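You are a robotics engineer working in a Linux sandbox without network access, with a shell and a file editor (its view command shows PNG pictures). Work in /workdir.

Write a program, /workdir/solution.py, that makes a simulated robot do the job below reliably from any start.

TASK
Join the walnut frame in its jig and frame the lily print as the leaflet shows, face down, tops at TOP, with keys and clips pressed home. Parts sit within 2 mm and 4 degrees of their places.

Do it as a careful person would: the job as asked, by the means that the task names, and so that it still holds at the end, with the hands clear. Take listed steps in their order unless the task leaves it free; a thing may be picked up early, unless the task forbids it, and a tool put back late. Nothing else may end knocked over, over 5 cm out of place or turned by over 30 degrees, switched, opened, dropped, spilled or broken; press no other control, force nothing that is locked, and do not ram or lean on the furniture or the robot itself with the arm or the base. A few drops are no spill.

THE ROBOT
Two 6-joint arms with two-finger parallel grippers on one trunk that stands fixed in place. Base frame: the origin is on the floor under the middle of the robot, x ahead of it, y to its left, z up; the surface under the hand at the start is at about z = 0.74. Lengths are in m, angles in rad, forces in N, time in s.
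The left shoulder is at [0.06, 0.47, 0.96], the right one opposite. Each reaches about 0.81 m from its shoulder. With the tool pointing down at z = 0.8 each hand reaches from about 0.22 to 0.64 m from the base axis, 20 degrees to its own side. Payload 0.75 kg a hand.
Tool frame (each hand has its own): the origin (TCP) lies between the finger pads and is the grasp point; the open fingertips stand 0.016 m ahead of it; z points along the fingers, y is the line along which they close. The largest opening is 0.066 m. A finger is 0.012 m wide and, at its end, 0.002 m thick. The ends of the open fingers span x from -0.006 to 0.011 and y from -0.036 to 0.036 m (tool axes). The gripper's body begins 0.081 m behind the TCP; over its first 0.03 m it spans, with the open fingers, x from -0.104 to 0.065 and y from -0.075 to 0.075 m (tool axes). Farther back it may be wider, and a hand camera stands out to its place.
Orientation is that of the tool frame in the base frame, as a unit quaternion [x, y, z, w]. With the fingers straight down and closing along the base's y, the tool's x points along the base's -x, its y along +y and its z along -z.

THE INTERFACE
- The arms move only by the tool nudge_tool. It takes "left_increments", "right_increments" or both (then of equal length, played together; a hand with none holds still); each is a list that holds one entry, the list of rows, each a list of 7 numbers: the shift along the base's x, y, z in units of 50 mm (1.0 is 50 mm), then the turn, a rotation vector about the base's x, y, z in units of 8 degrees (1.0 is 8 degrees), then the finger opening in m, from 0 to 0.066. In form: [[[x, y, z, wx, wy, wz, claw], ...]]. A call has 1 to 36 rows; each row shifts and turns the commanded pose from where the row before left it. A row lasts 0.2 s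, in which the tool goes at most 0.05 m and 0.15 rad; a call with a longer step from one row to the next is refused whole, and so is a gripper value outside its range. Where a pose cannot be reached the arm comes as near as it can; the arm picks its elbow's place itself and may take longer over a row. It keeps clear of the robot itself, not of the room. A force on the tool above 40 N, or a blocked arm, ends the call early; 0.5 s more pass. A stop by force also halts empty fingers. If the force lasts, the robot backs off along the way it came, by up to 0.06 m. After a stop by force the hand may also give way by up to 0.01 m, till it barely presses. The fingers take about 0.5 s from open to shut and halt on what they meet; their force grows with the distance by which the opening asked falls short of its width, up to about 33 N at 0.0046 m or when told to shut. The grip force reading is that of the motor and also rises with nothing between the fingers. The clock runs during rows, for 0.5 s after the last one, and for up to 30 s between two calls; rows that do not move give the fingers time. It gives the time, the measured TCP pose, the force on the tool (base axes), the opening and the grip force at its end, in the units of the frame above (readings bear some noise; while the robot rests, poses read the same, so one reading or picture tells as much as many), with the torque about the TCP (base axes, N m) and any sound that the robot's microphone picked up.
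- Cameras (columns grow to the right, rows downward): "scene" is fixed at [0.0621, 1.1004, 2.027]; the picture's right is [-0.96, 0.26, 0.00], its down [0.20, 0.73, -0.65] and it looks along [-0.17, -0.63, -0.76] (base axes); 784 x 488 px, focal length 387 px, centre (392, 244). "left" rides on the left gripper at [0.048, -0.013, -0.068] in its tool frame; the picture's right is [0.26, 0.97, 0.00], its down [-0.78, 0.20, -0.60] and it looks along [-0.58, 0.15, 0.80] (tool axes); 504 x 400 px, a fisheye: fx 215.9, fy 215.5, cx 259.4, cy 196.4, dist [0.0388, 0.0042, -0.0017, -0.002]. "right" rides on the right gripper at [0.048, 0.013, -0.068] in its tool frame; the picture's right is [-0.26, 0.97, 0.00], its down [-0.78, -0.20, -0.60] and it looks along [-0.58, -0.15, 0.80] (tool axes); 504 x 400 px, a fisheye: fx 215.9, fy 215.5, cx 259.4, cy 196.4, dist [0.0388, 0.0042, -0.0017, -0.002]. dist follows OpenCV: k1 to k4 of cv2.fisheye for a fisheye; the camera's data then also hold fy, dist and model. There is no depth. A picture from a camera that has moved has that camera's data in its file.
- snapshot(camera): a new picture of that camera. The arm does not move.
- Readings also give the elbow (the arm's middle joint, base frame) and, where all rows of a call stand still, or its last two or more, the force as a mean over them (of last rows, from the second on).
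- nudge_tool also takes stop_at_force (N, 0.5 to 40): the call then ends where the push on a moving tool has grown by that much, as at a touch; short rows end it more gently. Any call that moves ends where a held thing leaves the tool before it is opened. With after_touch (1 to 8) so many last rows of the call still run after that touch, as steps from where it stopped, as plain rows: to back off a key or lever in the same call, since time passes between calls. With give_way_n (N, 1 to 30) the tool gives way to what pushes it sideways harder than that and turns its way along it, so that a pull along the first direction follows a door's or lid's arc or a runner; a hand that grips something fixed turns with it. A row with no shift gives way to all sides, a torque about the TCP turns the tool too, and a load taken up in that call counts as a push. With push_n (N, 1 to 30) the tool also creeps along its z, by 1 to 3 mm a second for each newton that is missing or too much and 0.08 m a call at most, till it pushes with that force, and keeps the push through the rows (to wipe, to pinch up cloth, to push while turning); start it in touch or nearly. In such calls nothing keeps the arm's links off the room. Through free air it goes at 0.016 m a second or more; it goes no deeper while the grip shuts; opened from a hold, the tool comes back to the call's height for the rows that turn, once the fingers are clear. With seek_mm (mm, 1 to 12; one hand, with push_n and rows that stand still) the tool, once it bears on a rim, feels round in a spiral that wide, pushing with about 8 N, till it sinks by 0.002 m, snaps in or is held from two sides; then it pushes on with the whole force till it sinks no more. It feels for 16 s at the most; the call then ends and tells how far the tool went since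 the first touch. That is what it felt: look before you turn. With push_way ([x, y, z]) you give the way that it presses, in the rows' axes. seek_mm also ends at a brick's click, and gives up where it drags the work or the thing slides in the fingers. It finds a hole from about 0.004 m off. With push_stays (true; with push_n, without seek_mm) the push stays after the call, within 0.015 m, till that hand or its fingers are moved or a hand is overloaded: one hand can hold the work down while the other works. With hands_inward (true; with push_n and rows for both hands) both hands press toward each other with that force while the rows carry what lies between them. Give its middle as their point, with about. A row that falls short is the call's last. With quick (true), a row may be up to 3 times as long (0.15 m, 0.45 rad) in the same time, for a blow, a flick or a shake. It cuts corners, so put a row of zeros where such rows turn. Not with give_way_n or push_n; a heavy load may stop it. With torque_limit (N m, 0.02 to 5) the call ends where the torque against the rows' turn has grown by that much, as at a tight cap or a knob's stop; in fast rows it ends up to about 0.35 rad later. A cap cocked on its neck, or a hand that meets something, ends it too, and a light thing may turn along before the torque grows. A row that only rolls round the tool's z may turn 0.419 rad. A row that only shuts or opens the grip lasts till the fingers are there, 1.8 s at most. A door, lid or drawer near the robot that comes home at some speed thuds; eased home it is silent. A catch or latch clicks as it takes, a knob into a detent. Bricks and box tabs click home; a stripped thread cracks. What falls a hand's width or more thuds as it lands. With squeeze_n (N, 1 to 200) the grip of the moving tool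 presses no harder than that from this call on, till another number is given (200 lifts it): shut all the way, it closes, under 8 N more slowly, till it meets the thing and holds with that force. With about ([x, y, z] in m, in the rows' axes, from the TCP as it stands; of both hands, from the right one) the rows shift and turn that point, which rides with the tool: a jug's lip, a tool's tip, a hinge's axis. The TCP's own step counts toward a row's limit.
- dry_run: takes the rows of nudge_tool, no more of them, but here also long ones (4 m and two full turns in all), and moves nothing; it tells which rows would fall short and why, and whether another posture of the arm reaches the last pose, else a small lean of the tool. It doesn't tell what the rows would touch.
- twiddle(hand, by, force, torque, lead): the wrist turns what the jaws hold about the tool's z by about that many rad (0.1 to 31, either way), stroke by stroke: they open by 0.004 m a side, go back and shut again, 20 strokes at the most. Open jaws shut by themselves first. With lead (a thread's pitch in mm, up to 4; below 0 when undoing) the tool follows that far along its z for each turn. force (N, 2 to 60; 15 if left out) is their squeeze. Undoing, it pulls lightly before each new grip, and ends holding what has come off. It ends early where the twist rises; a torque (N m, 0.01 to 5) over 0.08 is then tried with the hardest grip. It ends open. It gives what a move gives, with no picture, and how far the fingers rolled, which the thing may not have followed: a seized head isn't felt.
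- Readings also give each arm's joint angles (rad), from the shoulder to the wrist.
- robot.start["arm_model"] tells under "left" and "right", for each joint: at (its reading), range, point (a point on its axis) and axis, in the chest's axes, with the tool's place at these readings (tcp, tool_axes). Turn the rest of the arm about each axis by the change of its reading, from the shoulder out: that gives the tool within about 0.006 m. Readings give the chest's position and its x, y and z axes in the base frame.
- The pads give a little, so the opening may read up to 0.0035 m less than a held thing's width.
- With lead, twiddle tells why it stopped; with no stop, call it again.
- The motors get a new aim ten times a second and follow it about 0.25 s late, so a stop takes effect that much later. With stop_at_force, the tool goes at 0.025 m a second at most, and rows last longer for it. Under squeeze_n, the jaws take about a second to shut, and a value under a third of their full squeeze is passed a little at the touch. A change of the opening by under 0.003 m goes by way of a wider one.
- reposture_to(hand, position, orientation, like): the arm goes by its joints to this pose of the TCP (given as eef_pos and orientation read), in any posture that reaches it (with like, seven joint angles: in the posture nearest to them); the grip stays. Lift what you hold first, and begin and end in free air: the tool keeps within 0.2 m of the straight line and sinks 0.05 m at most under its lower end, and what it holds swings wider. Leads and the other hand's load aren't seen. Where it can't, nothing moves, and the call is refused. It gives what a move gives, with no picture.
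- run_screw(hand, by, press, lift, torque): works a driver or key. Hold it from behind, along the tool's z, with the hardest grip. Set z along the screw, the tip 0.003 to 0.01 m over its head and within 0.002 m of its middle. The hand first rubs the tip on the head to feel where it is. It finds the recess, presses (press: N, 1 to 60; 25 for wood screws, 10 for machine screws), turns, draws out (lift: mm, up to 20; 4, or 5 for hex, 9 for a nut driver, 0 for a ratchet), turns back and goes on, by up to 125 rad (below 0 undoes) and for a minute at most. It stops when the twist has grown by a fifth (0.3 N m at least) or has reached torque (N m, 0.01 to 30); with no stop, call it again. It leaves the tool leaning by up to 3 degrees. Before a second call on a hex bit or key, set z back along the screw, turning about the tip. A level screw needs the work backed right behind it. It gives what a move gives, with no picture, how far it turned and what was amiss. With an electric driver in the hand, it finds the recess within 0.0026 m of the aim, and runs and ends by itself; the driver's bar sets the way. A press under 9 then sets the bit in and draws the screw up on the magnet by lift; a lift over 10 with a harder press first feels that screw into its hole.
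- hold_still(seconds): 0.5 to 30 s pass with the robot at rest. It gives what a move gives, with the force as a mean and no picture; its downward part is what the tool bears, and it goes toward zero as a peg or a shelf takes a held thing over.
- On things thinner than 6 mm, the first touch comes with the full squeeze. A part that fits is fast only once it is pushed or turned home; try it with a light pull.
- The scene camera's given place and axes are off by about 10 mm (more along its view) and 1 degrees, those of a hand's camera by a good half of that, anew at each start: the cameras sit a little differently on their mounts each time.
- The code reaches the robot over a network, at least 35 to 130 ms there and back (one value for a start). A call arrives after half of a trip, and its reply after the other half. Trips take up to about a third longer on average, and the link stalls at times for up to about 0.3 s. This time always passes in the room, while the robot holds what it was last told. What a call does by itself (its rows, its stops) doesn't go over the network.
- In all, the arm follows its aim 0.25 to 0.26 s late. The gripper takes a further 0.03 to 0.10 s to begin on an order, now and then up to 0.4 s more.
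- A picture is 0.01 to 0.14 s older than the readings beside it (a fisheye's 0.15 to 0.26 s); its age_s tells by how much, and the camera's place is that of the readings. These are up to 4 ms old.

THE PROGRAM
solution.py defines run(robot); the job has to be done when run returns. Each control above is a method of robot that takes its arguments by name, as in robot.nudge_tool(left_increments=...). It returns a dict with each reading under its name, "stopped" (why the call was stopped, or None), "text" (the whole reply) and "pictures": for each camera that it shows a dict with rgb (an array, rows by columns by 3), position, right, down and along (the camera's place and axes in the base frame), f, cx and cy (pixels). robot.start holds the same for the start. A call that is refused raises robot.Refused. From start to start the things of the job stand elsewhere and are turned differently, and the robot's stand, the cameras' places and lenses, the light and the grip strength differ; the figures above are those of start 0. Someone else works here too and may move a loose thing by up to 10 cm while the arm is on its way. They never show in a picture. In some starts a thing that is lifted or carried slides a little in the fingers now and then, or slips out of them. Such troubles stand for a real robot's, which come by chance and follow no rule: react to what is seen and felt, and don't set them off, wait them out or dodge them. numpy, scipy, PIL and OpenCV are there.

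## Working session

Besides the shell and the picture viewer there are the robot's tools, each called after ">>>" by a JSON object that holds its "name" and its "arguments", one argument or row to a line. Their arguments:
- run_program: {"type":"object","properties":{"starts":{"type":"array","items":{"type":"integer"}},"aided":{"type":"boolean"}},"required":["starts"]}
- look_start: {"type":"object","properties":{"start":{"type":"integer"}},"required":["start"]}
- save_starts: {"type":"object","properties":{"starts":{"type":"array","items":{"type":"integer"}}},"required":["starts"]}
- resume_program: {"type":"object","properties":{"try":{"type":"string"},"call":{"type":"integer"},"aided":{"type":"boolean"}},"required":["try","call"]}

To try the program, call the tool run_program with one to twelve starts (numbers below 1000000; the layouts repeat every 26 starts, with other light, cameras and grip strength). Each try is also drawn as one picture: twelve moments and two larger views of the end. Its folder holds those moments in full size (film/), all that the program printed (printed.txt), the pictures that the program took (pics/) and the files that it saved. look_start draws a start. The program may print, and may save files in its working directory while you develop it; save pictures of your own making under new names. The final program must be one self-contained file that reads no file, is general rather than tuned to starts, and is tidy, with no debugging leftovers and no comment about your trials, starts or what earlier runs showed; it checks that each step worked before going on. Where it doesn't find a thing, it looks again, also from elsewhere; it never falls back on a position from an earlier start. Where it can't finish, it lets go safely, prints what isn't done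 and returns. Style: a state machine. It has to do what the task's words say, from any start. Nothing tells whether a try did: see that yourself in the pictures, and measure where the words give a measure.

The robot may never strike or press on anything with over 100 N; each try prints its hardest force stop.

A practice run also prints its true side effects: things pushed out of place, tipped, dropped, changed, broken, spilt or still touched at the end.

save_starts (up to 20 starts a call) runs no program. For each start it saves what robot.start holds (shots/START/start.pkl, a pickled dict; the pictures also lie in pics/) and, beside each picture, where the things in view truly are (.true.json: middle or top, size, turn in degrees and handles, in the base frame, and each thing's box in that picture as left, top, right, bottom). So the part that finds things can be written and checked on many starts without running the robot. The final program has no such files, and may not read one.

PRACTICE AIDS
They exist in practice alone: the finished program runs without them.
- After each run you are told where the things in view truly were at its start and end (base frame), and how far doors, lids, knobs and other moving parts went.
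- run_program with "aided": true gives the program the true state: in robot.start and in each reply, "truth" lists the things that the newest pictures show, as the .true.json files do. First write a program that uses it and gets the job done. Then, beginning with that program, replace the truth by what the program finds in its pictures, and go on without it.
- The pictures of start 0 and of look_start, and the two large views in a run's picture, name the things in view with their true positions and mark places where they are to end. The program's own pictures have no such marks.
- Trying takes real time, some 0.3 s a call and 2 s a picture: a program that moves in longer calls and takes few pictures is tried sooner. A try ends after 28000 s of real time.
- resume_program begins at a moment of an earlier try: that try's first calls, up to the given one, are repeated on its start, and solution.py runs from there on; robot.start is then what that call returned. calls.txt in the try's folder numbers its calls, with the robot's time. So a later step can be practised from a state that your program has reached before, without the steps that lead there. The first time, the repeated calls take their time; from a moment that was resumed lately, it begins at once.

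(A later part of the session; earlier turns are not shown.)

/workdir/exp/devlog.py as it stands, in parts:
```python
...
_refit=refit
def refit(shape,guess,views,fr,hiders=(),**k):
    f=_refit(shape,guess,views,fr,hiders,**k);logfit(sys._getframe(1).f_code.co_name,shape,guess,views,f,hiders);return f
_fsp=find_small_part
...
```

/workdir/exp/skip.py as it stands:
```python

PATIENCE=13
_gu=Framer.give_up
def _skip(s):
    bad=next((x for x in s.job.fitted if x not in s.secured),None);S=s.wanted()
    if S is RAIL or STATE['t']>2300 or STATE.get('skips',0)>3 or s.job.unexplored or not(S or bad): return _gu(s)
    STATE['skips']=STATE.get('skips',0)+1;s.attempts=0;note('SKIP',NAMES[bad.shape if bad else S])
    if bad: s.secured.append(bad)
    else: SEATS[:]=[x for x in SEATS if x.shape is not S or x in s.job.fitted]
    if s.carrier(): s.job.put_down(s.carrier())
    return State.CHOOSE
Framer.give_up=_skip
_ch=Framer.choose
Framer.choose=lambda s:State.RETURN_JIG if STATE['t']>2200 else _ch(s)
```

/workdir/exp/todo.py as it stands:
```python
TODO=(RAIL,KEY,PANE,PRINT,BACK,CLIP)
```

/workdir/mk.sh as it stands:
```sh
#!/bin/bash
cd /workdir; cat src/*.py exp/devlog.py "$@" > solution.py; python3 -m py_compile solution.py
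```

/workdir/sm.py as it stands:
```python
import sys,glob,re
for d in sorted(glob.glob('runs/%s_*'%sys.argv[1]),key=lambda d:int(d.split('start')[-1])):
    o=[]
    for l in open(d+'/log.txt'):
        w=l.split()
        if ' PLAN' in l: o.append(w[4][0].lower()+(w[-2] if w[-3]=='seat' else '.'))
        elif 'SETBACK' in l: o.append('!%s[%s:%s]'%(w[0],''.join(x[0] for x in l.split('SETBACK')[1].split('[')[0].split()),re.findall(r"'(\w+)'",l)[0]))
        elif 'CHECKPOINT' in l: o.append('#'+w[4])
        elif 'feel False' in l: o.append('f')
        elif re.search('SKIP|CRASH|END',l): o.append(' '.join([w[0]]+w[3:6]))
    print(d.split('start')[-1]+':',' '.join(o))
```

```bash
cd /workdir && cat src/f_find.py
```

```text
# ---------------------------------------------------------- finding things

def rings(*radii):
    """Level shifts to all sides, by these radii in mm."""
    return [(x, y, 0, 0, 0, 0) for radius in radii for x, y in arc(0, 0, radius * MM, range(0, 360, 60 if radius < 8 else 45))]


def refit(shape, guess, views, freedom, hiders=(), good=0.5, nudges=rings(5, 10), **options):
    """A fit that is begun anew from beside the guess for as long as it is not good."""
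    best = None
    for by in np.vstack([np.zeros(6), nudges]):
        fit = Fit(shape, nudged(guess, by), views, freedom, (7, 5, 4, 3, 2, 1.5, 1.5), hiders, shape.tint, **options)
        best = fit if best is None or fit.score > best.score + 0.02 else best
        if best.score > good:
            break
    return best


def patches(view, tint, level, least=25):
    """The patches of a tint that cover some mm2 at a height, as (place, mask)."""
    mask = (view.tint(tint) * view.clear > 0.5).astype(np.uint8)
    cores = cv2.morphologyEx(mask, cv2.MORPH_OPEN, np.ones((3, 3), np.uint8))
    count, labels = cv2.connectedComponents(grown(cores, 2).astype(np.uint8))
    found = []
    for label in range(1, count):
        patch = (labels == label) & (mask > 0)
        place = view.on_level(view.lens.grid[patch].mean(axis=0), level)
        area = patch.sum() * (norm(place - view.camera[:3, 3]) / view.lens.focal[0] / MM) ** 2
        if least < area < 2000:
            found.append((place, patch))
    return found


def crossing(eyes, rays, guess):
    """The point nearest to some rays; the guess settles what they leave open."""
    across = [np.eye(3) - np.outer(ray, ray) for ray in rays] + [0.003 * np.eye(3)]
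    return np.linalg.solve(sum(across), sum(A @ point for A, point in zip(across, [*eyes, guess])))


def all_turns(directions=160, rolls=24):
    heights = (np.arange(directions) + 0.5) / directions * 2 - 1
    return Rotation.from_euler("ZYZ", [(2.39996 * n, np.arccos(height), (roll + n * 0.38) * 2 * np.pi / rolls)
                                       for n, height in enumerate(heights) for roll in range(rolls)]).as_matrix()


TURNS = all_turns()


def likeness(shape, turns, view, patch, middle, cell=1.5 * MM, size=32):
    """How well the shape's silhouette, in each of some orientations, matches a patch."""
    sight = tool_axes(middle - view.camera[:3, 3], view.camera[:3, 1])[:, :2]
    centre = view.camera[:3, 3] + view.rays(view.lens.grid[patch].mean(axis=0)) * norm(middle - view.camera[:3, 3])
    steps = (np.arange(size) + 0.5 - size / 2) * cell
    grid = np.stack(np.meshgrid(steps, steps, indexing="ij"), axis=-1).reshape(-1, 2)
    seen = sample(patch.astype(np.float32), view.pixels(centre + grid @ sight.T))
    spots = shape.surface.astype(np.float32) @ (turns.transpose(0, 2, 1) @ sight / cell).astype(np.float32)
    spots -= spots.mean(axis=1, keepdims=True)
    for _ in range(2):
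        cells = np.clip(spots + size / 2, 0, size - 1).astype(np.int16)
        drawn = np.zeros((len(turns), size * size), np.float32)
        np.put_along_axis(drawn, cells[..., 0] * size + cells[..., 1], 1, axis=1)
        area = drawn.sum(axis=1)
        spots -= (drawn @ grid / cell / area[:, None])[:, None].astype(np.float32)
    shared = drawn @ seen
    return shared / (area + seen.sum() - shared)


def despite_glare(find, shape, views, point, good):
    """What a search for a shiny part at a point finds; unless that is good, it is tried again with the part's glare."""
    fit = find()
    if shape is RAIL or (fit and fit.score > good):
        return fit
    for view in views:
        view.allow_glare(shape.tint, point)
    return max(filter(None, (fit, find())), key=lambda fit: fit.score, default=None)


def find_small_part(shape, views, near):
    """The fit of a key or clip that lies in any orientation near a point; None if there is none."""
    fit = despite_glare(lambda: match_patches(shape, views, near), shape, views, near, 0.62)
    return fit if fit and fit.score > 0.35 else None


def match_patches(shape, views, near):
    """The best fit of a small part to the patches of its tint near a point."""
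    sights = []
    for view in views:
        off = [(angle(place - view.camera[:3, 3], near - view.camera[:3, 3]), patch)
               for place, patch in patches(view, shape.tint, near[2])]
        degrees, patch = min(off, key=lambda pair: pair[0], default=(90, None))
        if np.radians(degrees) * norm(near - view.camera[:3, 3]) < 0.02:
            sights.append((view, patch))
    if len(sights) < min(2, len(views)):
        return None
    views = [view for view, _ in sights]
    middle = crossing([view.camera[:3, 3] for view in views],
                      [view.rays(view.lens.grid[patch].mean(axis=0)) for view, patch in sights], near)
    merits = np.concatenate([sum(likeness(shape, turns, view, patch, middle) for view, patch in sights)
                             for turns in np.array_split(TURNS, 16)])
    fits = []
    for _ in range(12):
        R = TURNS[merits.argmax()]
        merits[np.einsum("nij,ij->n", TURNS, R) > 1 + 2 * np.cos(np.radians(30))] = 0
        fit = Fit(shape, pose(middle - R @ shape.surface.mean(axis=0), R), views, spread(4, 4, 15, 15),
                  (4, 4, 3, 2, 2, 1.5, 1.5), tint=shape.tint)
        fit.likeness = np.mean([likeness(shape, fit.pose[None, :3, :3], view, patch, middle) for view, patch in sights])
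        fits.append(fit)
    return max(fits, key=lambda fit: fit.score + fit.likeness)


def fit_rail(guess, views):
    """A rail's fit; it may lie either way round, lean to either side, or have been tipped over."""
    def sunk(T):
        return max(TABLE - apply(T, RAIL.vertices)[:, 2].min(), 0)

    def merit(fit):
        return fit.score + 0.12 * fit.pose[2, 2] - 15 * max(sunk(fit.pose) - 6 * MM, 0)

    def rolled(T, spin, roll):
        face_down = tool_axes(T[:3, 0], np.cross(Z, T[:3, 0])) @ turn(Y, -90)
        return pose(apply(T, RAIL.middle), face_down @ turn(Z, spin) @ turn(X, roll)) @ pose(-RAIL.middle)

    found, guesses = [], [guess]
    for rolls in ((0, -18, 18), (-90, 90, 180), (0, -18, 18)):
        fits = [Fit(RAIL, shifted(T, sunk(T) * Z), views, spread(10, 10, 10, 5), (6, 4, 3, 2), tint=RAIL.tint, slack=MM)
                for T in starmap(rolled, product(guesses, (0, 180), rolls))]
        found += [Fit(RAIL, fit.pose, views, spread(10, 10, 10, 5), (3, 2, 1.5, 1.5), tint=RAIL.tint, slack=MM)
                  for fit in sorted(fits, key=merit)[-3:]]
        best = max(found, key=merit)
        guesses = [guess, max(found, key=lambda fit: fit.score).pose]
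        if best.score < 0.3 or (merit(best) > 0.72 and best.pose[2, 2] > 0.8):
            break
    return best


def find_rails(views, middle, taken):
    """The rails that lie on the bench around a point, apart from where the taken bodies are."""
    chart = Chart([*middle[:2], TABLE + 0.024], 0.42, 0.004)
    walnut = np.maximum(chart.lay(views, RAIL.tint), 0) * ~chart.under(taken, 0.02)

    def pattern(x, y):
        out = np.maximum(np.abs(x) - 0.095, np.abs(y) - 0.017)
        inside, around = out <= 0, np.abs(out - 0.009) < 0.005
        return inside / inside.sum() - 0.6 * around / around.sum()

    fits = [fit_rail(T @ pose(-RAIL.middle), views)
            for merit, T in chart.search(walnut, pattern, 0.115, np.arange(-90, 90, 3), 7, (0.12, 0.028)) if merit > 0.15]
    rails = []
    for fit in sorted(fits, key=lambda fit: -fit.score * fit.support):
        rail = Body(RAIL, fit.pose)
        if fit.score > 0.45 and all(RAIL.distance(apply(inv(other.pose), [rail.middle]), 0.02) > 8 * MM
                                    for other in rails + taken if other.shape is RAIL):
            rails.append(rail)
    return rails


def find_jig(view, middle):
    """The jig's fit in one view; the camera's colour cast is taken from it."""
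    chart = Chart([*middle[:2], TABLE + 0.016], 0.5, 0.007)
    around = chart.points[25:-25, 25:-25].reshape(-1, 3)
    view.set_cast(np.median(sample(view.logs, view.pixels(around[view.sees(around)])), axis=0) + (0.125, 0, 0))
    fits = []
    for _, T in chart.search(chart.lay([view], "wood"), rim_pattern(0.27, 0.27, 0.03, 0.02), 0.23,
                             np.arange(-45, 45, 5), 3, 0.08):
        T = shifted(T, -0.016 * Z)
        view.set_cast(view.colour(JIG, T))
        fits.append(refit(JIG, align_slab(view, JIG, T), [view], spread(20, 20, 5, 5), good=0.62,
                          nudges=rings(7, 14, 22)))
    fit = max(fits, key=lambda fit: fit.score * min(fit.count / 300, 1) - 0.4 * norm(fit.pose[:3, 3] - middle))
    view.set_cast(view.colour(JIG, fit.pose))
    return fit


def top_side(views, jig):
    """The jig's pose turned so that its -x side is the one with the red word TOP."""
    label = np.array(list(product(np.arange(-130, -112), np.arange(-25, 26), [17.4]))) * MM

    def redness(T):
        points = apply(T, label)
        logs = np.vstack([sample(view.logs, view.pixels(points[view.sees(points, [(JIG, T)])])) for view in views])
        return np.percentile(logs @ (1, -1.7, 0.7), 80)

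    return max((jig @ flat(0, 0, 0, degrees) for degrees in (0, 90, 180, 270)), key=redness)


def bench_edge(views, jig):
    """The x at which the bench ends between the jig and the robot."""
    chart = Chart(jig[:3, 3], 0.36, 0.003)
    rows = chart.points[:, 0, 0] < jig[0, 3] - 0.15
    strip = chart.lay(views, "bench")[rows][:, np.abs(chart.points[0, :, 1] - jig[1, 3]) < 0.15]
    return chart.points[np.cumsum(strip.mean(axis=1) - 0.1).argmin(), 0, 0]


def find_board(shape, views, middle, taken, hiders=()):
    """The fit of a pale board around a point; hiders are given in the board's frame."""
    chart = Chart([*middle[:2], TABLE + 0.011], 0.42, 0.007)
    wood = np.where(chart.under(taken), -0.5, chart.lay(views, "wood"))
    found = chart.search(wood, rim_pattern(*(shape.high - shape.low)[:2], 0.03, 0.02), 0.23, np.arange(-45, 45, 5), 2, 0.03)
    return max((refit(shape, T, views, spread(20, 5, 2, 5), [(other, T @ at) for other, at in hiders])
                for T in (shifted(T, -0.011 * Z) for _, T in found)), key=lambda fit: fit.score)


def find_spots(shape, views, allowed):
    """Rough places of the keys or clips that the views show, the surest first."""
    level = TABLE + 0.02
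    sights = [(view, place) for view in views for place, _ in patches(view, shape.tint, level, 50) if allowed(place)]
    eyes = np.array([view.camera[:3, 3] for view, _ in sights]).reshape(-1, 3)
    rays = unit(np.array([place for _, place in sights]).reshape(-1, 3) - eyes)
    unused, spots = np.ones(len(sights), bool), []
    points = np.array([eye + ray * (TABLE + height - eye[2]) / ray[2]
                       for eye, ray in zip(eyes, rays) for height in np.arange(0.005, 0.055, 0.005)])
    while unused.any():
        misses = np.linalg.norm(np.cross(points[:, None] - eyes, rays), axis=2)
        votes = np.maximum(1 - (misses / 0.012) ** 2, 0) * unused
        best = votes.sum(axis=1).argmax()
        agreeing = votes[best] > 0
        if agreeing.sum() >= 2:
            spots.append(crossing(eyes[agreeing], rays[agreeing], points[best]))
        unused &= ~agreeing
    return spots
```

```bash
cd /workdir && sed -i 's/^def refit(shape,guess,views,fr,hiders=(),\*\*k):/def refit(shape,guess,views,fr,hiders=(),*a,**k):/; s/f=_refit(shape,guess,views,fr,hiders,\*\*k)/f=_refit(shape,guess,views,fr,hiders,*a,**k)/' exp/devlog.py && ./mk.sh exp/e12.py exp/skip.py exp/todo.py && rm -rf runs/032_*
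```

```text
(no output)
```

>>> {"name": "run_program", "arguments": {
  "starts": [4,5,7,8,9,10,14,15,17,19,22,25],
  "aided": true
}}

```text
start 4: the program ran to its end; ended at 1587 s after 872 calls; force stops 0; side effects: none; picture: runs/033_start4/film.png
truly, at the start (base frame, m): mitred rail middle [0.495, -0.241, 0.763], turned 0.0 degrees; mitred rail middle [0.501, -0.309, 0.763], turned -178.0 degrees; mitred rail middle [0.553, -0.499, 0.752], turned 13.0 degrees; mitred rail middle [0.57, -0.394, 0.763], turned 162.0 degrees; acrylic pane middle [0.497, 0.299, 0.831], turned -90.0 degrees; lily pond print middle [0.56, 0.299, 0.831], turned -90.0 degrees; hardboard back middle [0.626, 0.299, 0.831], turned -90.0 degrees; dovetail key middle [0.362, 0.42, 0.748], turned 24.0 degrees; retaining clip middle [0.37, 0.38, 0.758], turned 57.0 degrees; dovetail key middle [0.314, 0.345, 0.748], turned -143.0 degrees; retaining clip middle [0.428, 0.324, 0.761], turned -90.0 degrees; dovetail key middle [0.315, 0.247, 0.748], turned 153.0 degrees; retaining clip middle [0.428, 0.274, 0.761], turned -90.0 degrees; dovetail key middle [0.358, 0.193, 0.759], turned -115.0 degrees; retaining clip middle [0.481, 0.158, 0.745], turned 137.0 degrees; squaring jig middle [0.5, -0.016, 0.755], turned -90.0 degrees
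truly, at the end (base frame, m): mitred rail middle [0.59, -0.054, 0.769], turned 89.0 degrees; mitred rail middle [0.501, 0.038, 0.769], turned 179.0 degrees; mitred rail middle [0.498, -0.143, 0.769], turned -1.0 degrees; mitred rail middle [0.409, -0.052, 0.769], turned -91.0 degrees; lily pond print middle [0.499, -0.052, 0.776], turned -91.0 degrees; hardboard back middle [0.499, -0.053, 0.78], turned -91.0 degrees; dovetail key middle [0.407, -0.143, 0.773], turned -91.0 degrees; retaining clip middle [0.501, 0.033, 0.783], turned 179.0 degrees; dovetail key middle [0.409, 0.04, 0.773], turned 179.0 degrees; retaining clip middle [0.585, -0.054, 0.783], turned 89.0 degrees; dovetail key middle [0.59, -0.146, 0.773], turned 179.0 degrees; retaining clip middle [0.498, -0.138, 0.783], turned -1.0 degrees; dovetail key middle [0.592, 0.037, 0.773], turned 89.0 degrees; retaining clip middle [0.414, -0.052, 0.783], turned -91.0 degrees; sheet board middle [0.495, 0.299, 0.756], turned -90.0 degrees; moulding board middle [0.495, -0.331, 0.745], turned -90.0 degrees

start 5: the program ran to its end; ended at 1697 s after 934 calls; force stops 0; side effects: none; picture: runs/033_start5/film.png
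truly, at the start (base frame, m): mitred rail middle [0.603, -0.262, 0.763], turned 6.0 degrees; mitred rail middle [0.609, -0.321, 0.763], turned 6.0 degrees; mitred rail middle [0.616, -0.381, 0.763], turned 6.0 degrees; mitred rail middle [0.532, -0.561, 0.752], turned -158.0 degrees; acrylic pane middle [0.547, 0.249, 0.831], turned -90.0 degrees; lily pond print middle [0.61, 0.249, 0.831], turned -90.0 degrees; hardboard back middle [0.676, 0.249, 0.831], turned -90.0 degrees; dovetail key middle [0.427, 0.396, 0.748], turned 18.0 degrees; retaining clip middle [0.518, 0.332, 0.756], turned 2.0 degrees; dovetail key middle [0.346, 0.3, 0.748], turned 134.0 degrees; retaining clip middle [0.479, 0.274, 0.761], turned -90.0 degrees; dovetail key middle [0.344, 0.224, 0.748], turned 169.0 degrees; retaining clip middle [0.479, 0.224, 0.761], turned -90.0 degrees; dovetail key middle [0.366, 0.186, 0.748], turned 111.0 degrees; retaining clip middle [0.509, 0.163, 0.758], turned 179.0 degrees; sheet board middle [0.545, 0.249, 0.756], turned -90.0 degrees
truly, at the end (base frame, m): mitred rail middle [0.555, 0.015, 0.769], turned 177.0 degrees; mitred rail middle [0.64, -0.08, 0.769], turned 87.0 degrees; mitred rail middle [0.545, -0.165, 0.769], turned -3.0 degrees; mitred rail middle [0.459, -0.07, 0.769], turned -93.0 degrees; lily pond print middle [0.549, -0.075, 0.776], turned -93.0 degrees; hardboard back middle [0.549, -0.075, 0.78], turned -93.0 degrees; retaining clip middle [0.635, -0.08, 0.783], turned 87.0 degrees; dovetail key middle [0.463, 0.021, 0.773], turned -3.0 degrees; retaining clip middle [0.464, -0.071, 0.783], turned -93.0 degrees; retaining clip middle [0.554, 0.01, 0.783], turned 177.0 degrees; dovetail key middle [0.646, 0.012,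 0.773], turned -93.0 degrees; sheet board middle [0.506, 0.249, 0.756], turned -89.0 degrees; moulding board middle [0.613, -0.351, 0.745], turned -84.0 degrees

start 7: the program ran to its end; ended at 1992 s after 1067 calls; force stops 0; side effects: none; picture: runs/033_start7/film.png
truly, at the start (base frame, m): mitred rail middle [0.545, -0.291, 0.763], turned 0.0 degrees; mitred rail middle [0.565, -0.231, 0.752], turned -1.0 degrees; mitred rail middle [0.539, -0.556, 0.752], turned 12.0 degrees; mitred rail middle [0.493, -0.407, 0.763], turned -10.0 degrees; acrylic pane middle [0.547, 0.249, 0.831], turned -90.0 degrees; lily pond print middle [0.61, 0.249, 0.831], turned -90.0 degrees; hardboard back middle [0.676, 0.249, 0.831], turned -90.0 degrees; dovetail key middle [0.346, 0.36, 0.748], turned -178.0 degrees; retaining clip middle [0.43, 0.416, 0.747], turned 96.0 degrees; dovetail key middle [0.362, 0.26, 0.748], turned -162.0 degrees; retaining clip middle [0.517, 0.299, 0.758], turned -128.0 degrees; dovetail key middle [0.409, 0.244, 0.759], turned -155.0 degrees; retaining clip middle [0.478, 0.224, 0.761], turned -90.0 degrees; dovetail key middle [0.42, 0.174, 0.759], turned -45.0 degrees; retaining clip middle [0.478, 0.174, 0.761], turned -90.0 degrees; sheet board middle [0.545, 0.249, 0.756], turned -90.0 degrees
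truly, at the end (base frame, m): mitred rail middle [0.562, -0.162, 0.769], turned -2.0 degrees; mitred rail middle [0.567, 0.019, 0.769], turned 178.0 degrees; mitred rail middle [0.474, -0.069, 0.769], turned -92.0 degrees; mitred rail middle [0.655, -0.074, 0.769], turned 88.0 degrees; lily pond print middle [0.564, -0.071, 0.776], turned -92.0 degrees; hardboard back middle [0.564, -0.072, 0.78], turned -92.0 degrees; dovetail key middle [0.653, -0.166, 0.773], turned 178.0 degrees; retaining clip middle [0.56, -0.104, 0.786], turned 150.0 degrees; retaining clip middle [0.567, 0.014, 0.783], turned 177.0 degrees; dovetail key middle [0.659, 0.017, 0.773], turned 88.0 degrees; retaining clip middle [0.562, -0.157, 0.783], turned -5.0 degrees; moulding board middle [0.545, -0.381, 0.745], turned -90.0 degrees; sheet board middle [0.505, 0.246, 0.756], turned -89.0 degrees

start 8: the program ran to its end; ended at 1693 s after 899 calls; force stops 0; side effects: none; picture: runs/033_start8/film.png
truly, at the start (base frame, m): mitred rail middle [0.505, -0.294, 0.763], turned 166.0 degrees; mitred rail middle [0.579, -0.363, 0.763], turned -10.0 degrees; mitred rail middle [0.602, -0.438, 0.763], turned -11.0 degrees; mitred rail middle [0.512, -0.534, 0.758], turned -178.0 degrees; acrylic pane middle [0.547, 0.249, 0.831], turned -90.0 degrees; lily pond print middle [0.61, 0.249, 0.831], turned -90.0 degrees; hardboard back middle [0.676, 0.249, 0.831], turned -90.0 degrees; dovetail key middle [0.346, 0.327, 0.748], turned -163.0 degrees; retaining clip middle [0.438, 0.315, 0.758], turned -150.0 degrees; dovetail key middle [0.351, 0.288, 0.748], turned 104.0 degrees; retaining clip middle [0.478, 0.274, 0.761], turned -90.0 degrees; dovetail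 key middle [0.358, 0.249, 0.748], turned -105.0 degrees; retaining clip middle [0.478, 0.224, 0.761], turned -90.0 degrees; dovetail key middle [0.348, 0.125, 0.748], turned 23.0 degrees; retaining clip middle [0.516, 0.156, 0.758], turned -51.0 degrees; squaring jig middle [0.55, -0.066, 0.755], turned -90.0 degrees
truly, at the end (base frame, m): mitred rail middle [0.555, 0.016, 0.769], turned 178.0 degrees; mitred rail middle [0.642, -0.078, 0.769], turned 88.0 degrees; mitred rail middle [0.461, -0.07, 0.769], turned -92.0 degrees; mitred rail middle [0.548, -0.164, 0.769], turned -2.0 degrees; lily pond print middle [0.551, -0.073, 0.776], turned -92.0 degrees; hardboard back middle [0.551, -0.074, 0.78], turned -92.0 degrees; retaining clip middle [0.466, -0.07, 0.783], turned -92.0 degrees; dovetail key middle [0.456, -0.162, 0.773], turned -92.0 degrees; retaining clip middle [0.637, -0.078, 0.783], turned 88.0 degrees; dovetail key middle [0.639, -0.169, 0.773], turned 178.0 degrees; retaining clip middle [0.555, 0.011, 0.783], turned 177.0 degrees; dovetail key middle [0.647, 0.014, 0.773], turned 88.0 degrees; retaining clip middle [0.548, -0.159, 0.783], turned -2.0 degrees; moulding board middle [0.574, -0.392, 0.745], turned -100.0 degrees; sheet board middle [0.509, 0.251, 0.756], turned -89.0 degrees

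start 9: the program ran to its end; ended at 1395 s after 771 calls; force stops 0; side effects: none; picture: runs/033_start9/film.png
truly, at the start (base frame, m): mitred rail middle [0.514, -0.247, 0.757], turned 175.0 degrees; mitred rail middle [0.489, -0.355, 0.763], turned -8.0 degrees; mitred rail middle [0.48, -0.414, 0.763], turned -8.0 degrees; mitred rail middle [0.48, -0.576, 0.757], turned -142.0 degrees; acrylic pane middle [0.497, 0.249, 0.831], turned -90.0 degrees; lily pond print middle [0.56, 0.249, 0.831], turned -90.0 degrees; hardboard back middle [0.626, 0.249, 0.831], turned -90.0 degrees; dovetail key middle [0.345, 0.351, 0.759], turned 109.0 degrees; dovetail key middle [0.367, 0.305, 0.759], turned 111.0 degrees; retaining clip middle [0.455, 0.268, 0.761], turned 57.0 degrees; dovetail key middle [0.319, 0.247, 0.748], turned 139.0 degrees; retaining clip middle [0.456, 0.19, 0.761], turned 125.0 degrees; dovetail key middle [0.306, 0.141, 0.748], turned -159.0 degrees; retaining clip middle [0.41, 0.134, 0.753], turned 166.0 degrees; squaring jig middle [0.5, -0.066, 0.755], turned -90.0 degrees; sheet board middle [0.495, 0.249, 0.756], turned -90.0 degrees
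truly, at the end (base frame, m): mitred rail middle [0.408, -0.062, 0.769], turned -93.0 degrees; mitred rail middle [0.589, -0.072, 0.769], turned 87.0 degrees; mitred rail middle [0.504, 0.023, 0.769], turned 177.0 degrees; mitred rail middle [0.493, -0.157, 0.769], turned -3.0 degrees; hardboard back middle [0.498, -0.067, 0.78], turned -93.0 degrees; dovetail key middle [0.402, -0.153, 0.773], turned -93.0 degrees; retaining clip middle [0.503, 0.018, 0.783], turned 177.0 degrees; dovetail key middle [0.412, 0.029, 0.773], turned -3.0 degrees; retaining clip middle [0.413, -0.062, 0.783], turned -93.0 degrees; dovetail key middle [0.595, 0.019, 0.773], turned -93.0 degrees; retaining clip middle [0.493, -0.152, 0.783], turned -3.0 degrees; dovetail key middle [0.584, -0.163, 0.773], turned 177.0 degrees; retaining clip middle [0.584, -0.072, 0.783], turned 87.0 degrees; moulding board middle [0.485, -0.384, 0.745], turned -98.0 degrees; sheet board middle [0.495, 0.249, 0.756], turned -90.0 degrees

start 10: the program ran to its end; ended at 1918 s after 1051 calls; force stops 0; side effects: none; picture: runs/033_start10/film.png
truly, at the start (base frame, m): mitred rail middle [0.59, -0.265, 0.763], turned -3.0 degrees; mitred rail middle [0.538, -0.354, 0.763], turned 1.0 degrees; mitred rail middle [0.539, -0.414, 0.763], turned 1.0 degrees; mitred rail middle [0.547, -0.543, 0.758], turned 148.0 degrees; acrylic pane middle [0.497, 0.249, 0.831], turned -90.0 degrees; lily pond print middle [0.56, 0.249, 0.831], turned -90.0 degrees; hardboard back middle [0.626, 0.249, 0.831], turned -90.0 degrees; dovetail key middle [0.38, 0.382, 0.746], turned -16.0 degrees; retaining clip middle [0.446, 0.31, 0.761], turned 120.0 degrees; dovetail key middle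 [0.306, 0.294, 0.748], turned -92.0 degrees; retaining clip middle [0.428, 0.274, 0.761], turned -90.0 degrees; dovetail key middle [0.365, 0.249, 0.759], turned -46.0 degrees; retaining clip middle [0.463, 0.266, 0.758], turned 3.0 degrees; dovetail key middle [0.383, 0.121, 0.748], turned -52.0 degrees; retaining clip middle [0.417, 0.119, 0.745], turned -163.0 degrees; squaring jig middle [0.5, -0.066, 0.755], turned -90.0 degrees
truly, at the end (base frame, m): mitred rail middle [0.498, -0.16, 0.769], turned -3.0 degrees; mitred rail middle [0.593, -0.074, 0.769], turned 87.0 degrees; mitred rail middle [0.412, -0.065, 0.769], turned -93.0 degrees; mitred rail middle [0.507, 0.021, 0.769], turned 177.0 degrees; hardboard back middle [0.502, -0.069, 0.78], turned -93.0 degrees; dovetail key middle [0.589, -0.165, 0.773], turned -2.0 degrees; retaining clip middle [0.507, 0.016, 0.783], turned 178.0 degrees; dovetail key middle [0.407, -0.156, 0.773], turned 88.0 degrees; retaining clip middle [0.588, -0.074, 0.783], turned 87.0 degrees; dovetail key middle [0.415, 0.026, 0.773], turned 178.0 degrees; retaining clip middle [0.417, -0.065, 0.783], turned -93.0 degrees; dovetail key middle [0.598, 0.017, 0.773], turned 87.0 degrees; retaining clip middle [0.498, -0.155, 0.783], turned -3.0 degrees; moulding board middle [0.538, -0.384, 0.745], turned -89.0 degrees; sheet board middle [0.495, 0.249, 0.756], turned -90.0 degrees

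start 14: the program ran to its end; ended at 1741 s after 923 calls; force stops 0; side effects: none; picture: runs/033_start14/film.png
truly, at the start (base frame, m): mitred rail middle [0.522, -0.274, 0.763], turned -7.0 degrees; mitred rail middle [0.514, -0.334, 0.763], turned -7.0 degrees; mitred rail middle [0.506, -0.393, 0.763], turned -7.0 degrees; mitred rail middle [0.566, -0.483, 0.763], turned 9.0 degrees; acrylic pane middle [0.547, 0.249, 0.831], turned -90.0 degrees; lily pond print middle [0.61, 0.249, 0.831], turned -90.0 degrees; hardboard back middle [0.676, 0.249, 0.831], turned -90.0 degrees; dovetail key middle [0.339, 0.325, 0.748], turned -132.0 degrees; retaining clip middle [0.477, 0.361, 0.753], turned -2.0 degrees; dovetail key middle [0.369, 0.287, 0.746], turned 62.0 degrees; retaining clip middle [0.478, 0.274, 0.761], turned -90.0 degrees; dovetail key middle [0.355, 0.207, 0.748], turned -157.0 degrees; retaining clip middle [0.478, 0.224, 0.761], turned -90.0 degrees; dovetail key middle [0.405, 0.096, 0.748], turned -122.0 degrees; retaining clip middle [0.519, 0.161, 0.756], turned -176.0 degrees; sheet board middle [0.545, 0.249, 0.756], turned -90.0 degrees
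truly, at the end (base frame, m): mitred rail middle [0.547, -0.163, 0.769], turned -3.0 degrees; mitred rail middle [0.642, -0.078, 0.769], turned 87.0 degrees; mitred rail middle [0.557, 0.018, 0.769], turned 177.0 degrees; mitred rail middle [0.462, -0.068, 0.769], turned -93.0 degrees; hardboard back middle [0.551, -0.073, 0.78], turned -93.0 degrees; dovetail key middle [0.466, 0.024, 0.773], turned -3.0 degrees; retaining clip middle [0.547, -0.158, 0.783], turned -3.0 degrees; dovetail key middle [0.455, -0.159, 0.773], turned 86.0 degrees; retaining clip middle [0.557, 0.013, 0.783], turned 177.0 degrees; dovetail key middle [0.649, 0.014, 0.773], turned -93.0 degrees; retaining clip middle [0.467, -0.068, 0.783], turned -95.0 degrees; dovetail key middle [0.638, -0.169, 0.773], turned -4.0 degrees; retaining clip middle [0.637, -0.077, 0.783], turned 87.0 degrees; moulding board middle [0.51, -0.364, 0.745], turned -97.0 degrees; sheet board middle [0.505, 0.247, 0.756], turned -89.0 degrees

start 15: the program ran to its end; ended at 1576 s after 875 calls; force stops 0; side effects: none; picture: runs/033_start15/film.png
truly, at the start (base frame, m): mitred rail middle [0.51, -0.28, 0.763], turned 6.0 degrees; mitred rail middle [0.516, -0.339, 0.763], turned 6.0 degrees; mitred rail middle [0.522, -0.399, 0.763], turned 6.0 degrees; mitred rail middle [0.528, -0.541, 0.759], turned -103.0 degrees; acrylic pane middle [0.497, 0.249, 0.831], turned -90.0 degrees; lily pond print middle [0.56, 0.249, 0.831], turned -90.0 degrees; hardboard back middle [0.626, 0.249, 0.831], turned -90.0 degrees; dovetail key middle [0.315, 0.369, 0.748], turned 104.0 degrees; retaining clip middle [0.406, 0.425, 0.745], turned -94.0 degrees; dovetail key middle [0.315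, 0.262, 0.748], turned 84.0 degrees; retaining clip middle [0.428, 0.274, 0.761], turned -90.0 degrees; dovetail key middle [0.37, 0.224, 0.759], turned -45.0 degrees; retaining clip middle [0.428, 0.224, 0.761], turned -90.0 degrees; dovetail key middle [0.364, 0.163, 0.759], turned 142.0 degrees; retaining clip middle [0.466, 0.186, 0.758], turned -90.0 degrees; sheet board middle [0.495, 0.249, 0.756], turned -90.0 degrees
truly, at the end (base frame, m): mitred rail middle [0.592, -0.073, 0.769], turned 88.0 degrees; mitred rail middle [0.498, -0.16, 0.769], turned -2.0 degrees; mitred rail middle [0.504, 0.021, 0.769], turned 178.0 degrees; mitred rail middle [0.411, -0.067, 0.769], turned -92.0 degrees; lily pond print middle [0.5, -0.069, 0.776], turned -92.0 degrees; hardboard back middle [0.5, -0.07, 0.78], turned -92.0 degrees; dovetail key middle [0.59, -0.164, 0.773], turned -2.0 degrees; retaining clip middle [0.587, -0.073, 0.783], turned 88.0 degrees; dovetail key middle [0.407, -0.158, 0.773], turned -92.0 degrees; retaining clip middle [0.416, -0.067, 0.783], turned -94.0 degrees; dovetail key middle [0.413, 0.025, 0.773], turned 178.0 degrees; retaining clip middle [0.504, 0.016, 0.783], turned 178.0 degrees; dovetail key middle [0.596, 0.019, 0.773], turned -93.0 degrees; retaining clip middle [0.498, -0.155, 0.783], turned -2.0 degrees; moulding board middle [0.519, -0.369, 0.745], turned -84.0 degrees; sheet board middle [0.495, 0.249, 0.756], turned -90.0 degrees

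start 17: the program ran to its end; ended at 1726 s after 980 calls; force stops 0; side effects: none; picture: runs/033_start17/film.png
truly, at the start (base frame, m): mitred rail middle [0.434, -0.498, 0.763], turned -169.0 degrees; mitred rail middle [0.548, -0.276, 0.763], turned -175.0 degrees; mitred rail middle [0.509, -0.425, 0.763], turned 13.0 degrees; mitred rail middle [0.595, -0.523, 0.752], turned 8.0 degrees; acrylic pane middle [0.547, 0.251, 0.831], turned -90.0 degrees; lily pond print middle [0.611, 0.251, 0.831], turned -90.0 degrees; hardboard back middle [0.677, 0.25, 0.831], turned -90.0 degrees; dovetail key middle [0.439, 0.36, 0.759], turned -88.0 degrees; dovetail key middle [0.399, 0.277, 0.759], turned 64.0 degrees; retaining clip middle [0.512, 0.286, 0.758], turned 150.0 degrees; dovetail key middle [0.421, 0.227, 0.759], turned -45.0 degrees; retaining clip middle [0.443, 0.244, 0.756], turned 20.0 degrees; dovetail key middle [0.344, 0.152, 0.748], turned 0.0 degrees; retaining clip middle [0.515, 0.115, 0.747], turned -9.0 degrees; moulding board middle [0.502, -0.396, 0.745], turned -77.0 degrees; squaring jig middle [0.55, -0.066, 0.755], turned -90.0 degrees
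truly, at the end (base frame, m): mitred rail middle [0.554, 0.019, 0.769], turned 177.0 degrees; mitred rail middle [0.639, -0.076, 0.769], turned 87.0 degrees; mitred rail middle [0.544, -0.162, 0.769], turned -3.0 degrees; mitred rail middle [0.459, -0.067, 0.769], turned -93.0 degrees; lily pond print middle [0.548, -0.071, 0.776], turned -93.0 degrees; hardboard back middle [0.548, -0.072, 0.78], turned -93.0 degrees; retaining clip middle [0.553, 0.014, 0.783], turned 177.0 degrees; dovetail key middle [0.636, -0.168, 0.773], turned -3.0 degrees; retaining clip middle [0.544, -0.157, 0.783], turned -3.0 degrees; dovetail key middle [0.462, 0.025, 0.773], turned 176.0 degrees; retaining clip middle [0.634, -0.076, 0.783], turned 87.0 degrees; dovetail key middle [0.645, 0.015, 0.773], turned 86.0 degrees; retaining clip middle [0.464, -0.067, 0.783], turned -93.0 degrees; moulding board middle [0.502, -0.396, 0.745], turned -77.0 degrees; sheet board middle [0.507, 0.25, 0.756], turned -89.0 degrees

start 19: the program ran to its end; ended at 1504 s after 833 calls; force stops 0; side effects: join jig was pushed out of place; picture: runs/033_start19/film.png
truly, at the start (base frame, m): mitred rail middle [0.548, -0.323, 0.763], turned -4.0 degrees; mitred rail middle [0.532, -0.585, 0.752], turned 174.0 degrees; mitred rail middle [0.54, -0.443, 0.763], turned -4.0 degrees; mitred rail middle [0.536, -0.503, 0.763], turned -4.0 degrees; acrylic pane middle [0.547, 0.199, 0.831], turned -90.0 degrees; lily pond print middle [0.61, 0.199, 0.831], turned -90.0 degrees; hardboard back middle [0.676, 0.199, 0.831], turned -90.0 degrees; dovetail key middle [0.377, 0.346, 0.748], turned 49.0 degrees; retaining clip middle [0.478, 0.274, 0.761], turned -90.0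 degrees; dovetail key middle [0.367, 0.241, 0.746], turned -76.0 degrees; retaining clip middle [0.507, 0.208, 0.761], turned 88.0 degrees; dovetail key middle [0.397, 0.192, 0.759], turned 155.0 degrees; retaining clip middle [0.478, 0.174, 0.761], turned -90.0 degrees; dovetail key middle [0.444, 0.107, 0.759], turned -30.0 degrees; retaining clip middle [0.516, 0.096, 0.756], turned 139.0 degrees; sheet board middle [0.545, 0.199, 0.756], turned -90.0 degrees
truly, at the end (base frame, m): mitred rail middle [0.436, -0.206, 0.768], turned 0.0 degrees; mitred rail middle [0.346, -0.116, 0.767], turned -90.0 degrees; mitred rail middle [0.526, -0.116, 0.769], turned 90.0 degrees; mitred rail middle [0.436, -0.026, 0.768], turned 180.0 degrees; hardboard back middle [0.436, -0.116, 0.779], turned -90.0 degrees; dovetail key middle [0.344, -0.207, 0.771], turned -90.0 degrees; retaining clip middle [0.436, -0.03, 0.784], turned -180.0 degrees; dovetail key middle [0.527, -0.208, 0.773], turned 0.0 degrees; retaining clip middle [0.35, -0.116, 0.782], turned -89.0 degrees; dovetail key middle [0.528, -0.025, 0.773], turned -90.0 degrees; retaining clip middle [0.436, -0.201, 0.782], turned 0.0 degrees; dovetail key middle [0.345, -0.024, 0.771], turned 0.0 degrees; retaining clip middle [0.521, -0.116, 0.783], turned 90.0 degrees; moulding board middle [0.542, -0.413, 0.745], turned -94.0 degrees; sheet board middle [0.504, 0.196, 0.756], turned -89.0 degrees; squaring jig middle [0.436, -0.116, 0.754], turned -90.0 degrees

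start 22: the program ran to its end; ended at 1697 s after 950 calls; force stops 0; side effects: none; picture: runs/033_start22/film.png
truly, at the start (base frame, m): mitred rail middle [0.486, -0.232, 0.763], turned -1.0 degrees; mitred rail middle [0.486, -0.292, 0.763], turned -1.0 degrees; mitred rail middle [0.485, -0.352, 0.763], turned -1.0 degrees; mitred rail middle [0.526, -0.459, 0.759], turned -174.0 degrees; acrylic pane middle [0.547, 0.299, 0.831], turned -90.0 degrees; lily pond print middle [0.61, 0.299, 0.831], turned -90.0 degrees; hardboard back middle [0.676, 0.299, 0.831], turned -90.0 degrees; dovetail key middle [0.37, 0.348, 0.748], turned -108.0 degrees; retaining clip middle [0.464, 0.46, 0.747], turned -4.0 degrees; dovetail key middle [0.42, 0.324, 0.759], turned -45.0 degrees; retaining clip middle [0.507, 0.323, 0.761], turned 62.0 degrees; dovetail key middle [0.42, 0.274, 0.759], turned -45.0 degrees; retaining clip middle [0.478, 0.274, 0.761], turned -90.0 degrees; dovetail key middle [0.357, 0.223, 0.748], turned -174.0 degrees; retaining clip middle [0.511, 0.207, 0.758], turned 6.0 degrees; squaring jig middle [0.55, -0.016, 0.755], turned -90.0 degrees
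truly, at the end (base frame, m): mitred rail middle [0.55, -0.131, 0.769], turned -1.0 degrees; mitred rail middle [0.642, -0.043, 0.769], turned 89.0 degrees; mitred rail middle [0.553, 0.049, 0.769], turned 179.0 degrees; mitred rail middle [0.461, -0.04, 0.769], turned -91.0 degrees; hardboard back middle [0.551, -0.041, 0.78], turned -91.0 degrees; dovetail key middle [0.642, -0.134, 0.773], turned 179.0 degrees; retaining clip middle [0.637, -0.043, 0.783], turned 89.0 degrees; dovetail key middle [0.461, 0.052, 0.773], turned 179.0 degrees; retaining clip middle [0.55, -0.126, 0.783], turned -1.0 degrees; dovetail key middle [0.459, -0.131, 0.773], turned -90.0 degrees; dovetail key middle [0.644, 0.049, 0.774], turned -91.0 degrees; retaining clip middle [0.466, -0.04, 0.783], turned -90.0 degrees; moulding board middle [0.486, -0.322, 0.745], turned -91.0 degrees; sheet board middle [0.508, 0.3, 0.756], turned -89.0 degrees

start 25: the program ran to its end; ended at 1818 s after 996 calls; force stops 2, the hardest at 40 N; side effects: none; picture: runs/033_start25/film.png
truly, at the start (base frame, m): mitred rail middle [0.422, -0.492, 0.752], turned 170.0 degrees; mitred rail middle [0.479, -0.278, 0.763], turned -7.0 degrees; mitred rail middle [0.472, -0.338, 0.763], turned -7.0 degrees; mitred rail middle [0.464, -0.397, 0.763], turned -7.0 degrees; acrylic pane middle [0.497, 0.299, 0.831], turned -90.0 degrees; lily pond print middle [0.56, 0.299, 0.831], turned -90.0 degrees; hardboard back middle [0.626, 0.299, 0.831], turned -90.0 degrees; dovetail key middle [0.352, 0.454, 0.748], turned -169.0 degrees; dovetail key middle [0.37, 0.324, 0.759], turned -45.0 degrees; dovetail key middle [0.392, 0.271, 0.759], turned 46.0 degrees; retaining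 clip middle [0.468, 0.283, 0.756], turned 30.0 degrees; dovetail key middle [0.298, 0.205, 0.748], turned 40.0 degrees; retaining clip middle [0.437, 0.183, 0.753], turned 176.0 degrees; moulding board middle [0.475, -0.308, 0.745], turned -97.0 degrees; squaring jig middle [0.5, -0.016, 0.755], turned -90.0 degrees; sheet board middle [0.495, 0.299, 0.756], turned -90.0 degrees
truly, at the end (base frame, m): mitred rail middle [0.589, -0.016, 0.769], turned 87.0 degrees; mitred rail middle [0.494, -0.102, 0.769], turned -3.0 degrees; mitred rail middle [0.503, 0.078, 0.769], turned 177.0 degrees; mitred rail middle [0.409, -0.008, 0.769], turned -93.0 degrees; hardboard back middle [0.498, -0.012, 0.78], turned -93.0 degrees; dovetail key middle [0.403, -0.099, 0.773], turned 87.0 degrees; retaining clip middle [0.414, -0.008, 0.783], turned -92.0 degrees; dovetail key middle [0.412, 0.084, 0.773], turned -3.0 degrees; retaining clip middle [0.503, 0.073, 0.783], turned 177.0 degrees; retaining clip middle [0.584, -0.016, 0.783], turned 87.0 degrees; dovetail key middle [0.586, -0.108, 0.773], turned -3.0 degrees; retaining clip middle [0.495, -0.097, 0.783], turned -4.0 degrees; moulding board middle [0.475, -0.308, 0.745], turned -97.0 degrees; sheet board middle [0.498, 0.298, 0.756], turned -90.0 degrees
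```

```bash
cd /workdir && ls runs | tail -3 && python3 sm.py 033
```

```text
033_start7
033_start8
033_start9
4: #0 r0 !127[aphbm:grip] r0 #1 r1 #2 r2 #3 !333[apinwiw:study] r3 #4 k4 #5 k. k7 f #6 k. k6 #7 k. k5 #8 p8 #9 p9 #10 b10 #11 c. c. c11 #12 c12 #13 c. c14 #14 c. c13 f #15 1587 END 15
5: #0 r0 !182[tjinwiw:track_jig] #1 r. r1 r1 #2 r2 #3 r3 #4 k4 #5 k. k7 #6 k. k6 #7 k. k5 f #8 p8 #9 p9 #10 b10 #11 c12 #12 c11 #13 c. c14 #14 c. c. c13 !1537[apinitfaisb:track_load] !1541[apinitfaisb:track_load] c13 !1584[apinitfaisb:track_load] !1588[apinitfaisb:track_load] !1592[apinitfaisb:track_load] c13 #15 1697 END 15
7: #0 r0 #1 r. r1 r1 #2 r2 #3 r3 #4 k4 #5 k. k7 #6 k. k6 #7 k. k5 #8 p8 #9 p9 #10 b10 #11 c12 #12 #n1 !1243[tinwtthoap:fetch] c11 !1282[aphstfitf:hover] c11 #13 c. c14 #14 #n2 !1517[tinwtthoap:fetch] #n3 !1557[tinwtthoap:fetch] c. !1597[aphstfitf:hover] c. c. c. !1747[aphstfitf:hover] c. !1799[apinitfaisb:track_load] c. !1846[aphstfitf:hover] c. c. 1956 SKIP CLIP 1992 END 14
8: #0 r0 #1 r1 #2 r2 #3 r3 #4 k4 #5 k. k. k7 #6 k. k6 #7 k. k5 #8 p8 #9 p9 #10 b10 #11 c. c. c. c11 #12 c12 #13 c. !1408[aphbm:grip] c. c14 #14 c. c13 #15 1693 END 15
9: #0 r0 #1 r1 #2 r2 #3 r3 #4 k4 #5 k. k7 #6 k. k6 #7 k. k5 #8 p8 #9 p9 #10 b10 #11 c12 #12 c11 #13 c. c14 #14 c. c13 #15 1395 END 15
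10: #0 r0 #1 r1 #2 r2 #3 r3 !325[trawsoiw:play] !326[aphsootf:check_hold] r3 #4 k4 #5 k. k7 #6 k. k6 #7 k. k5 #8 p8 #9 p9 #10 b10 #11 c12 #12 c11 #13 c. !1215[apinitfaisb:track_load] c. c. c14 #14 c. c. c. c. c. c. c. c13 f f !1807[apinh:secure] c13 #15 1918 END 15
14: #0 r0 #1 r1 #2 r2 #3 r3 #4 k. k. k7 #5 k4 #6 k. k6 #7 k. k5 #8 p8 #9 p9 #10 b10 #11 c12 #12 c. c. c14 #13 c11 #14 c. c. c. c. c. !1670[aphstfitf:hover] #15 1741 END 15
15: !60[tjintbs:calibrate] #0 r0 #1 r1 #2 r2 #3 r3 #4 k4 #5 k. k7 #6 k. k6 #7 !723[apinwiw:study] k. k5 #8 p8 #9 p9 #10 b10 #11 c12 #12 c11 #13 c. c14 #14 c. c. c. !1471[aphstfitf:hover] f #15 !1545[tjinwiw:track_jig] !1571[tjinwiw:track_jig] 1576 END 15
17: #0 r0 #1 r1 !238[trawsoiw:play] !240[aphsootf:check_hold] r1 #2 r2 #3 r3 #4 k4 #5 k. k7 #6 k. k6 #7 k. k5 !806[tjinwiw:track_jig] #8 p8 #9 p9 #10 b10 #11 c12 #12 c11 #13 !1229[apinwiw:study] c. c. c. c14 #14 !1456[apinwiw:study] c. c. c. c13 #15 !1693[tjinwiw:track_jig] 1726 END 15
19: #0 r0 #1 r1 #2 r2 #3 r3 #4 k4 #5 k. k7 #6 k. k6 f #7 k. k5 #8 p8 #9 p9 #10 b10 #11 c12 #12 c11 #13 c. c14 #14 c. c. c13 #15 !1463[tjinwiw:track_jig] !1483[tjinwiw:track_jig] 1504 END 15
22: #0 r0 #1 r. r1 r1 #2 r2 #3 r3 #4 k4 #5 k. k7 #6 k. k6 #7 k. k5 #8 p8 #9 p9 #10 b10 #11 c12 f f #12 c. !1259[apinitfaisb:track_load] c. c14 #13 c. c11 c11 #14 c. c13 #15 !1692[tjinwiw:track_jig] 1697 END 15
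25: #0 r0 #1 r. r1 r1 #2 r2 #3 r3 !370[aphbm:grip] !379[apinwiw:study] r3 #4 k4 #5 k5 #6 k. k7 #7 k. k6 #8 p8 #9 p9 #10 b10 #11 c12 #12 c11 #13 c. c14 #14 c. !1360[tlawsoiw:play] c. !1390[tlawsoiw:play] #n1 !1407[tinwtthoap:fetch] #n2 !1425[tinwtthoap:fetch] #n3 !1468[tinwtthoap:fetch] #n4 !1485[tinwtthoap:fetch] #n5 !1497[tinwtthoap:fetch] #n6 !1541[tinwtthoap:fetch] c. !1583[tfdncoapae:grip] c. c. c. !1694[aphstfitf:hover] c13 #15 1818 END 15
```

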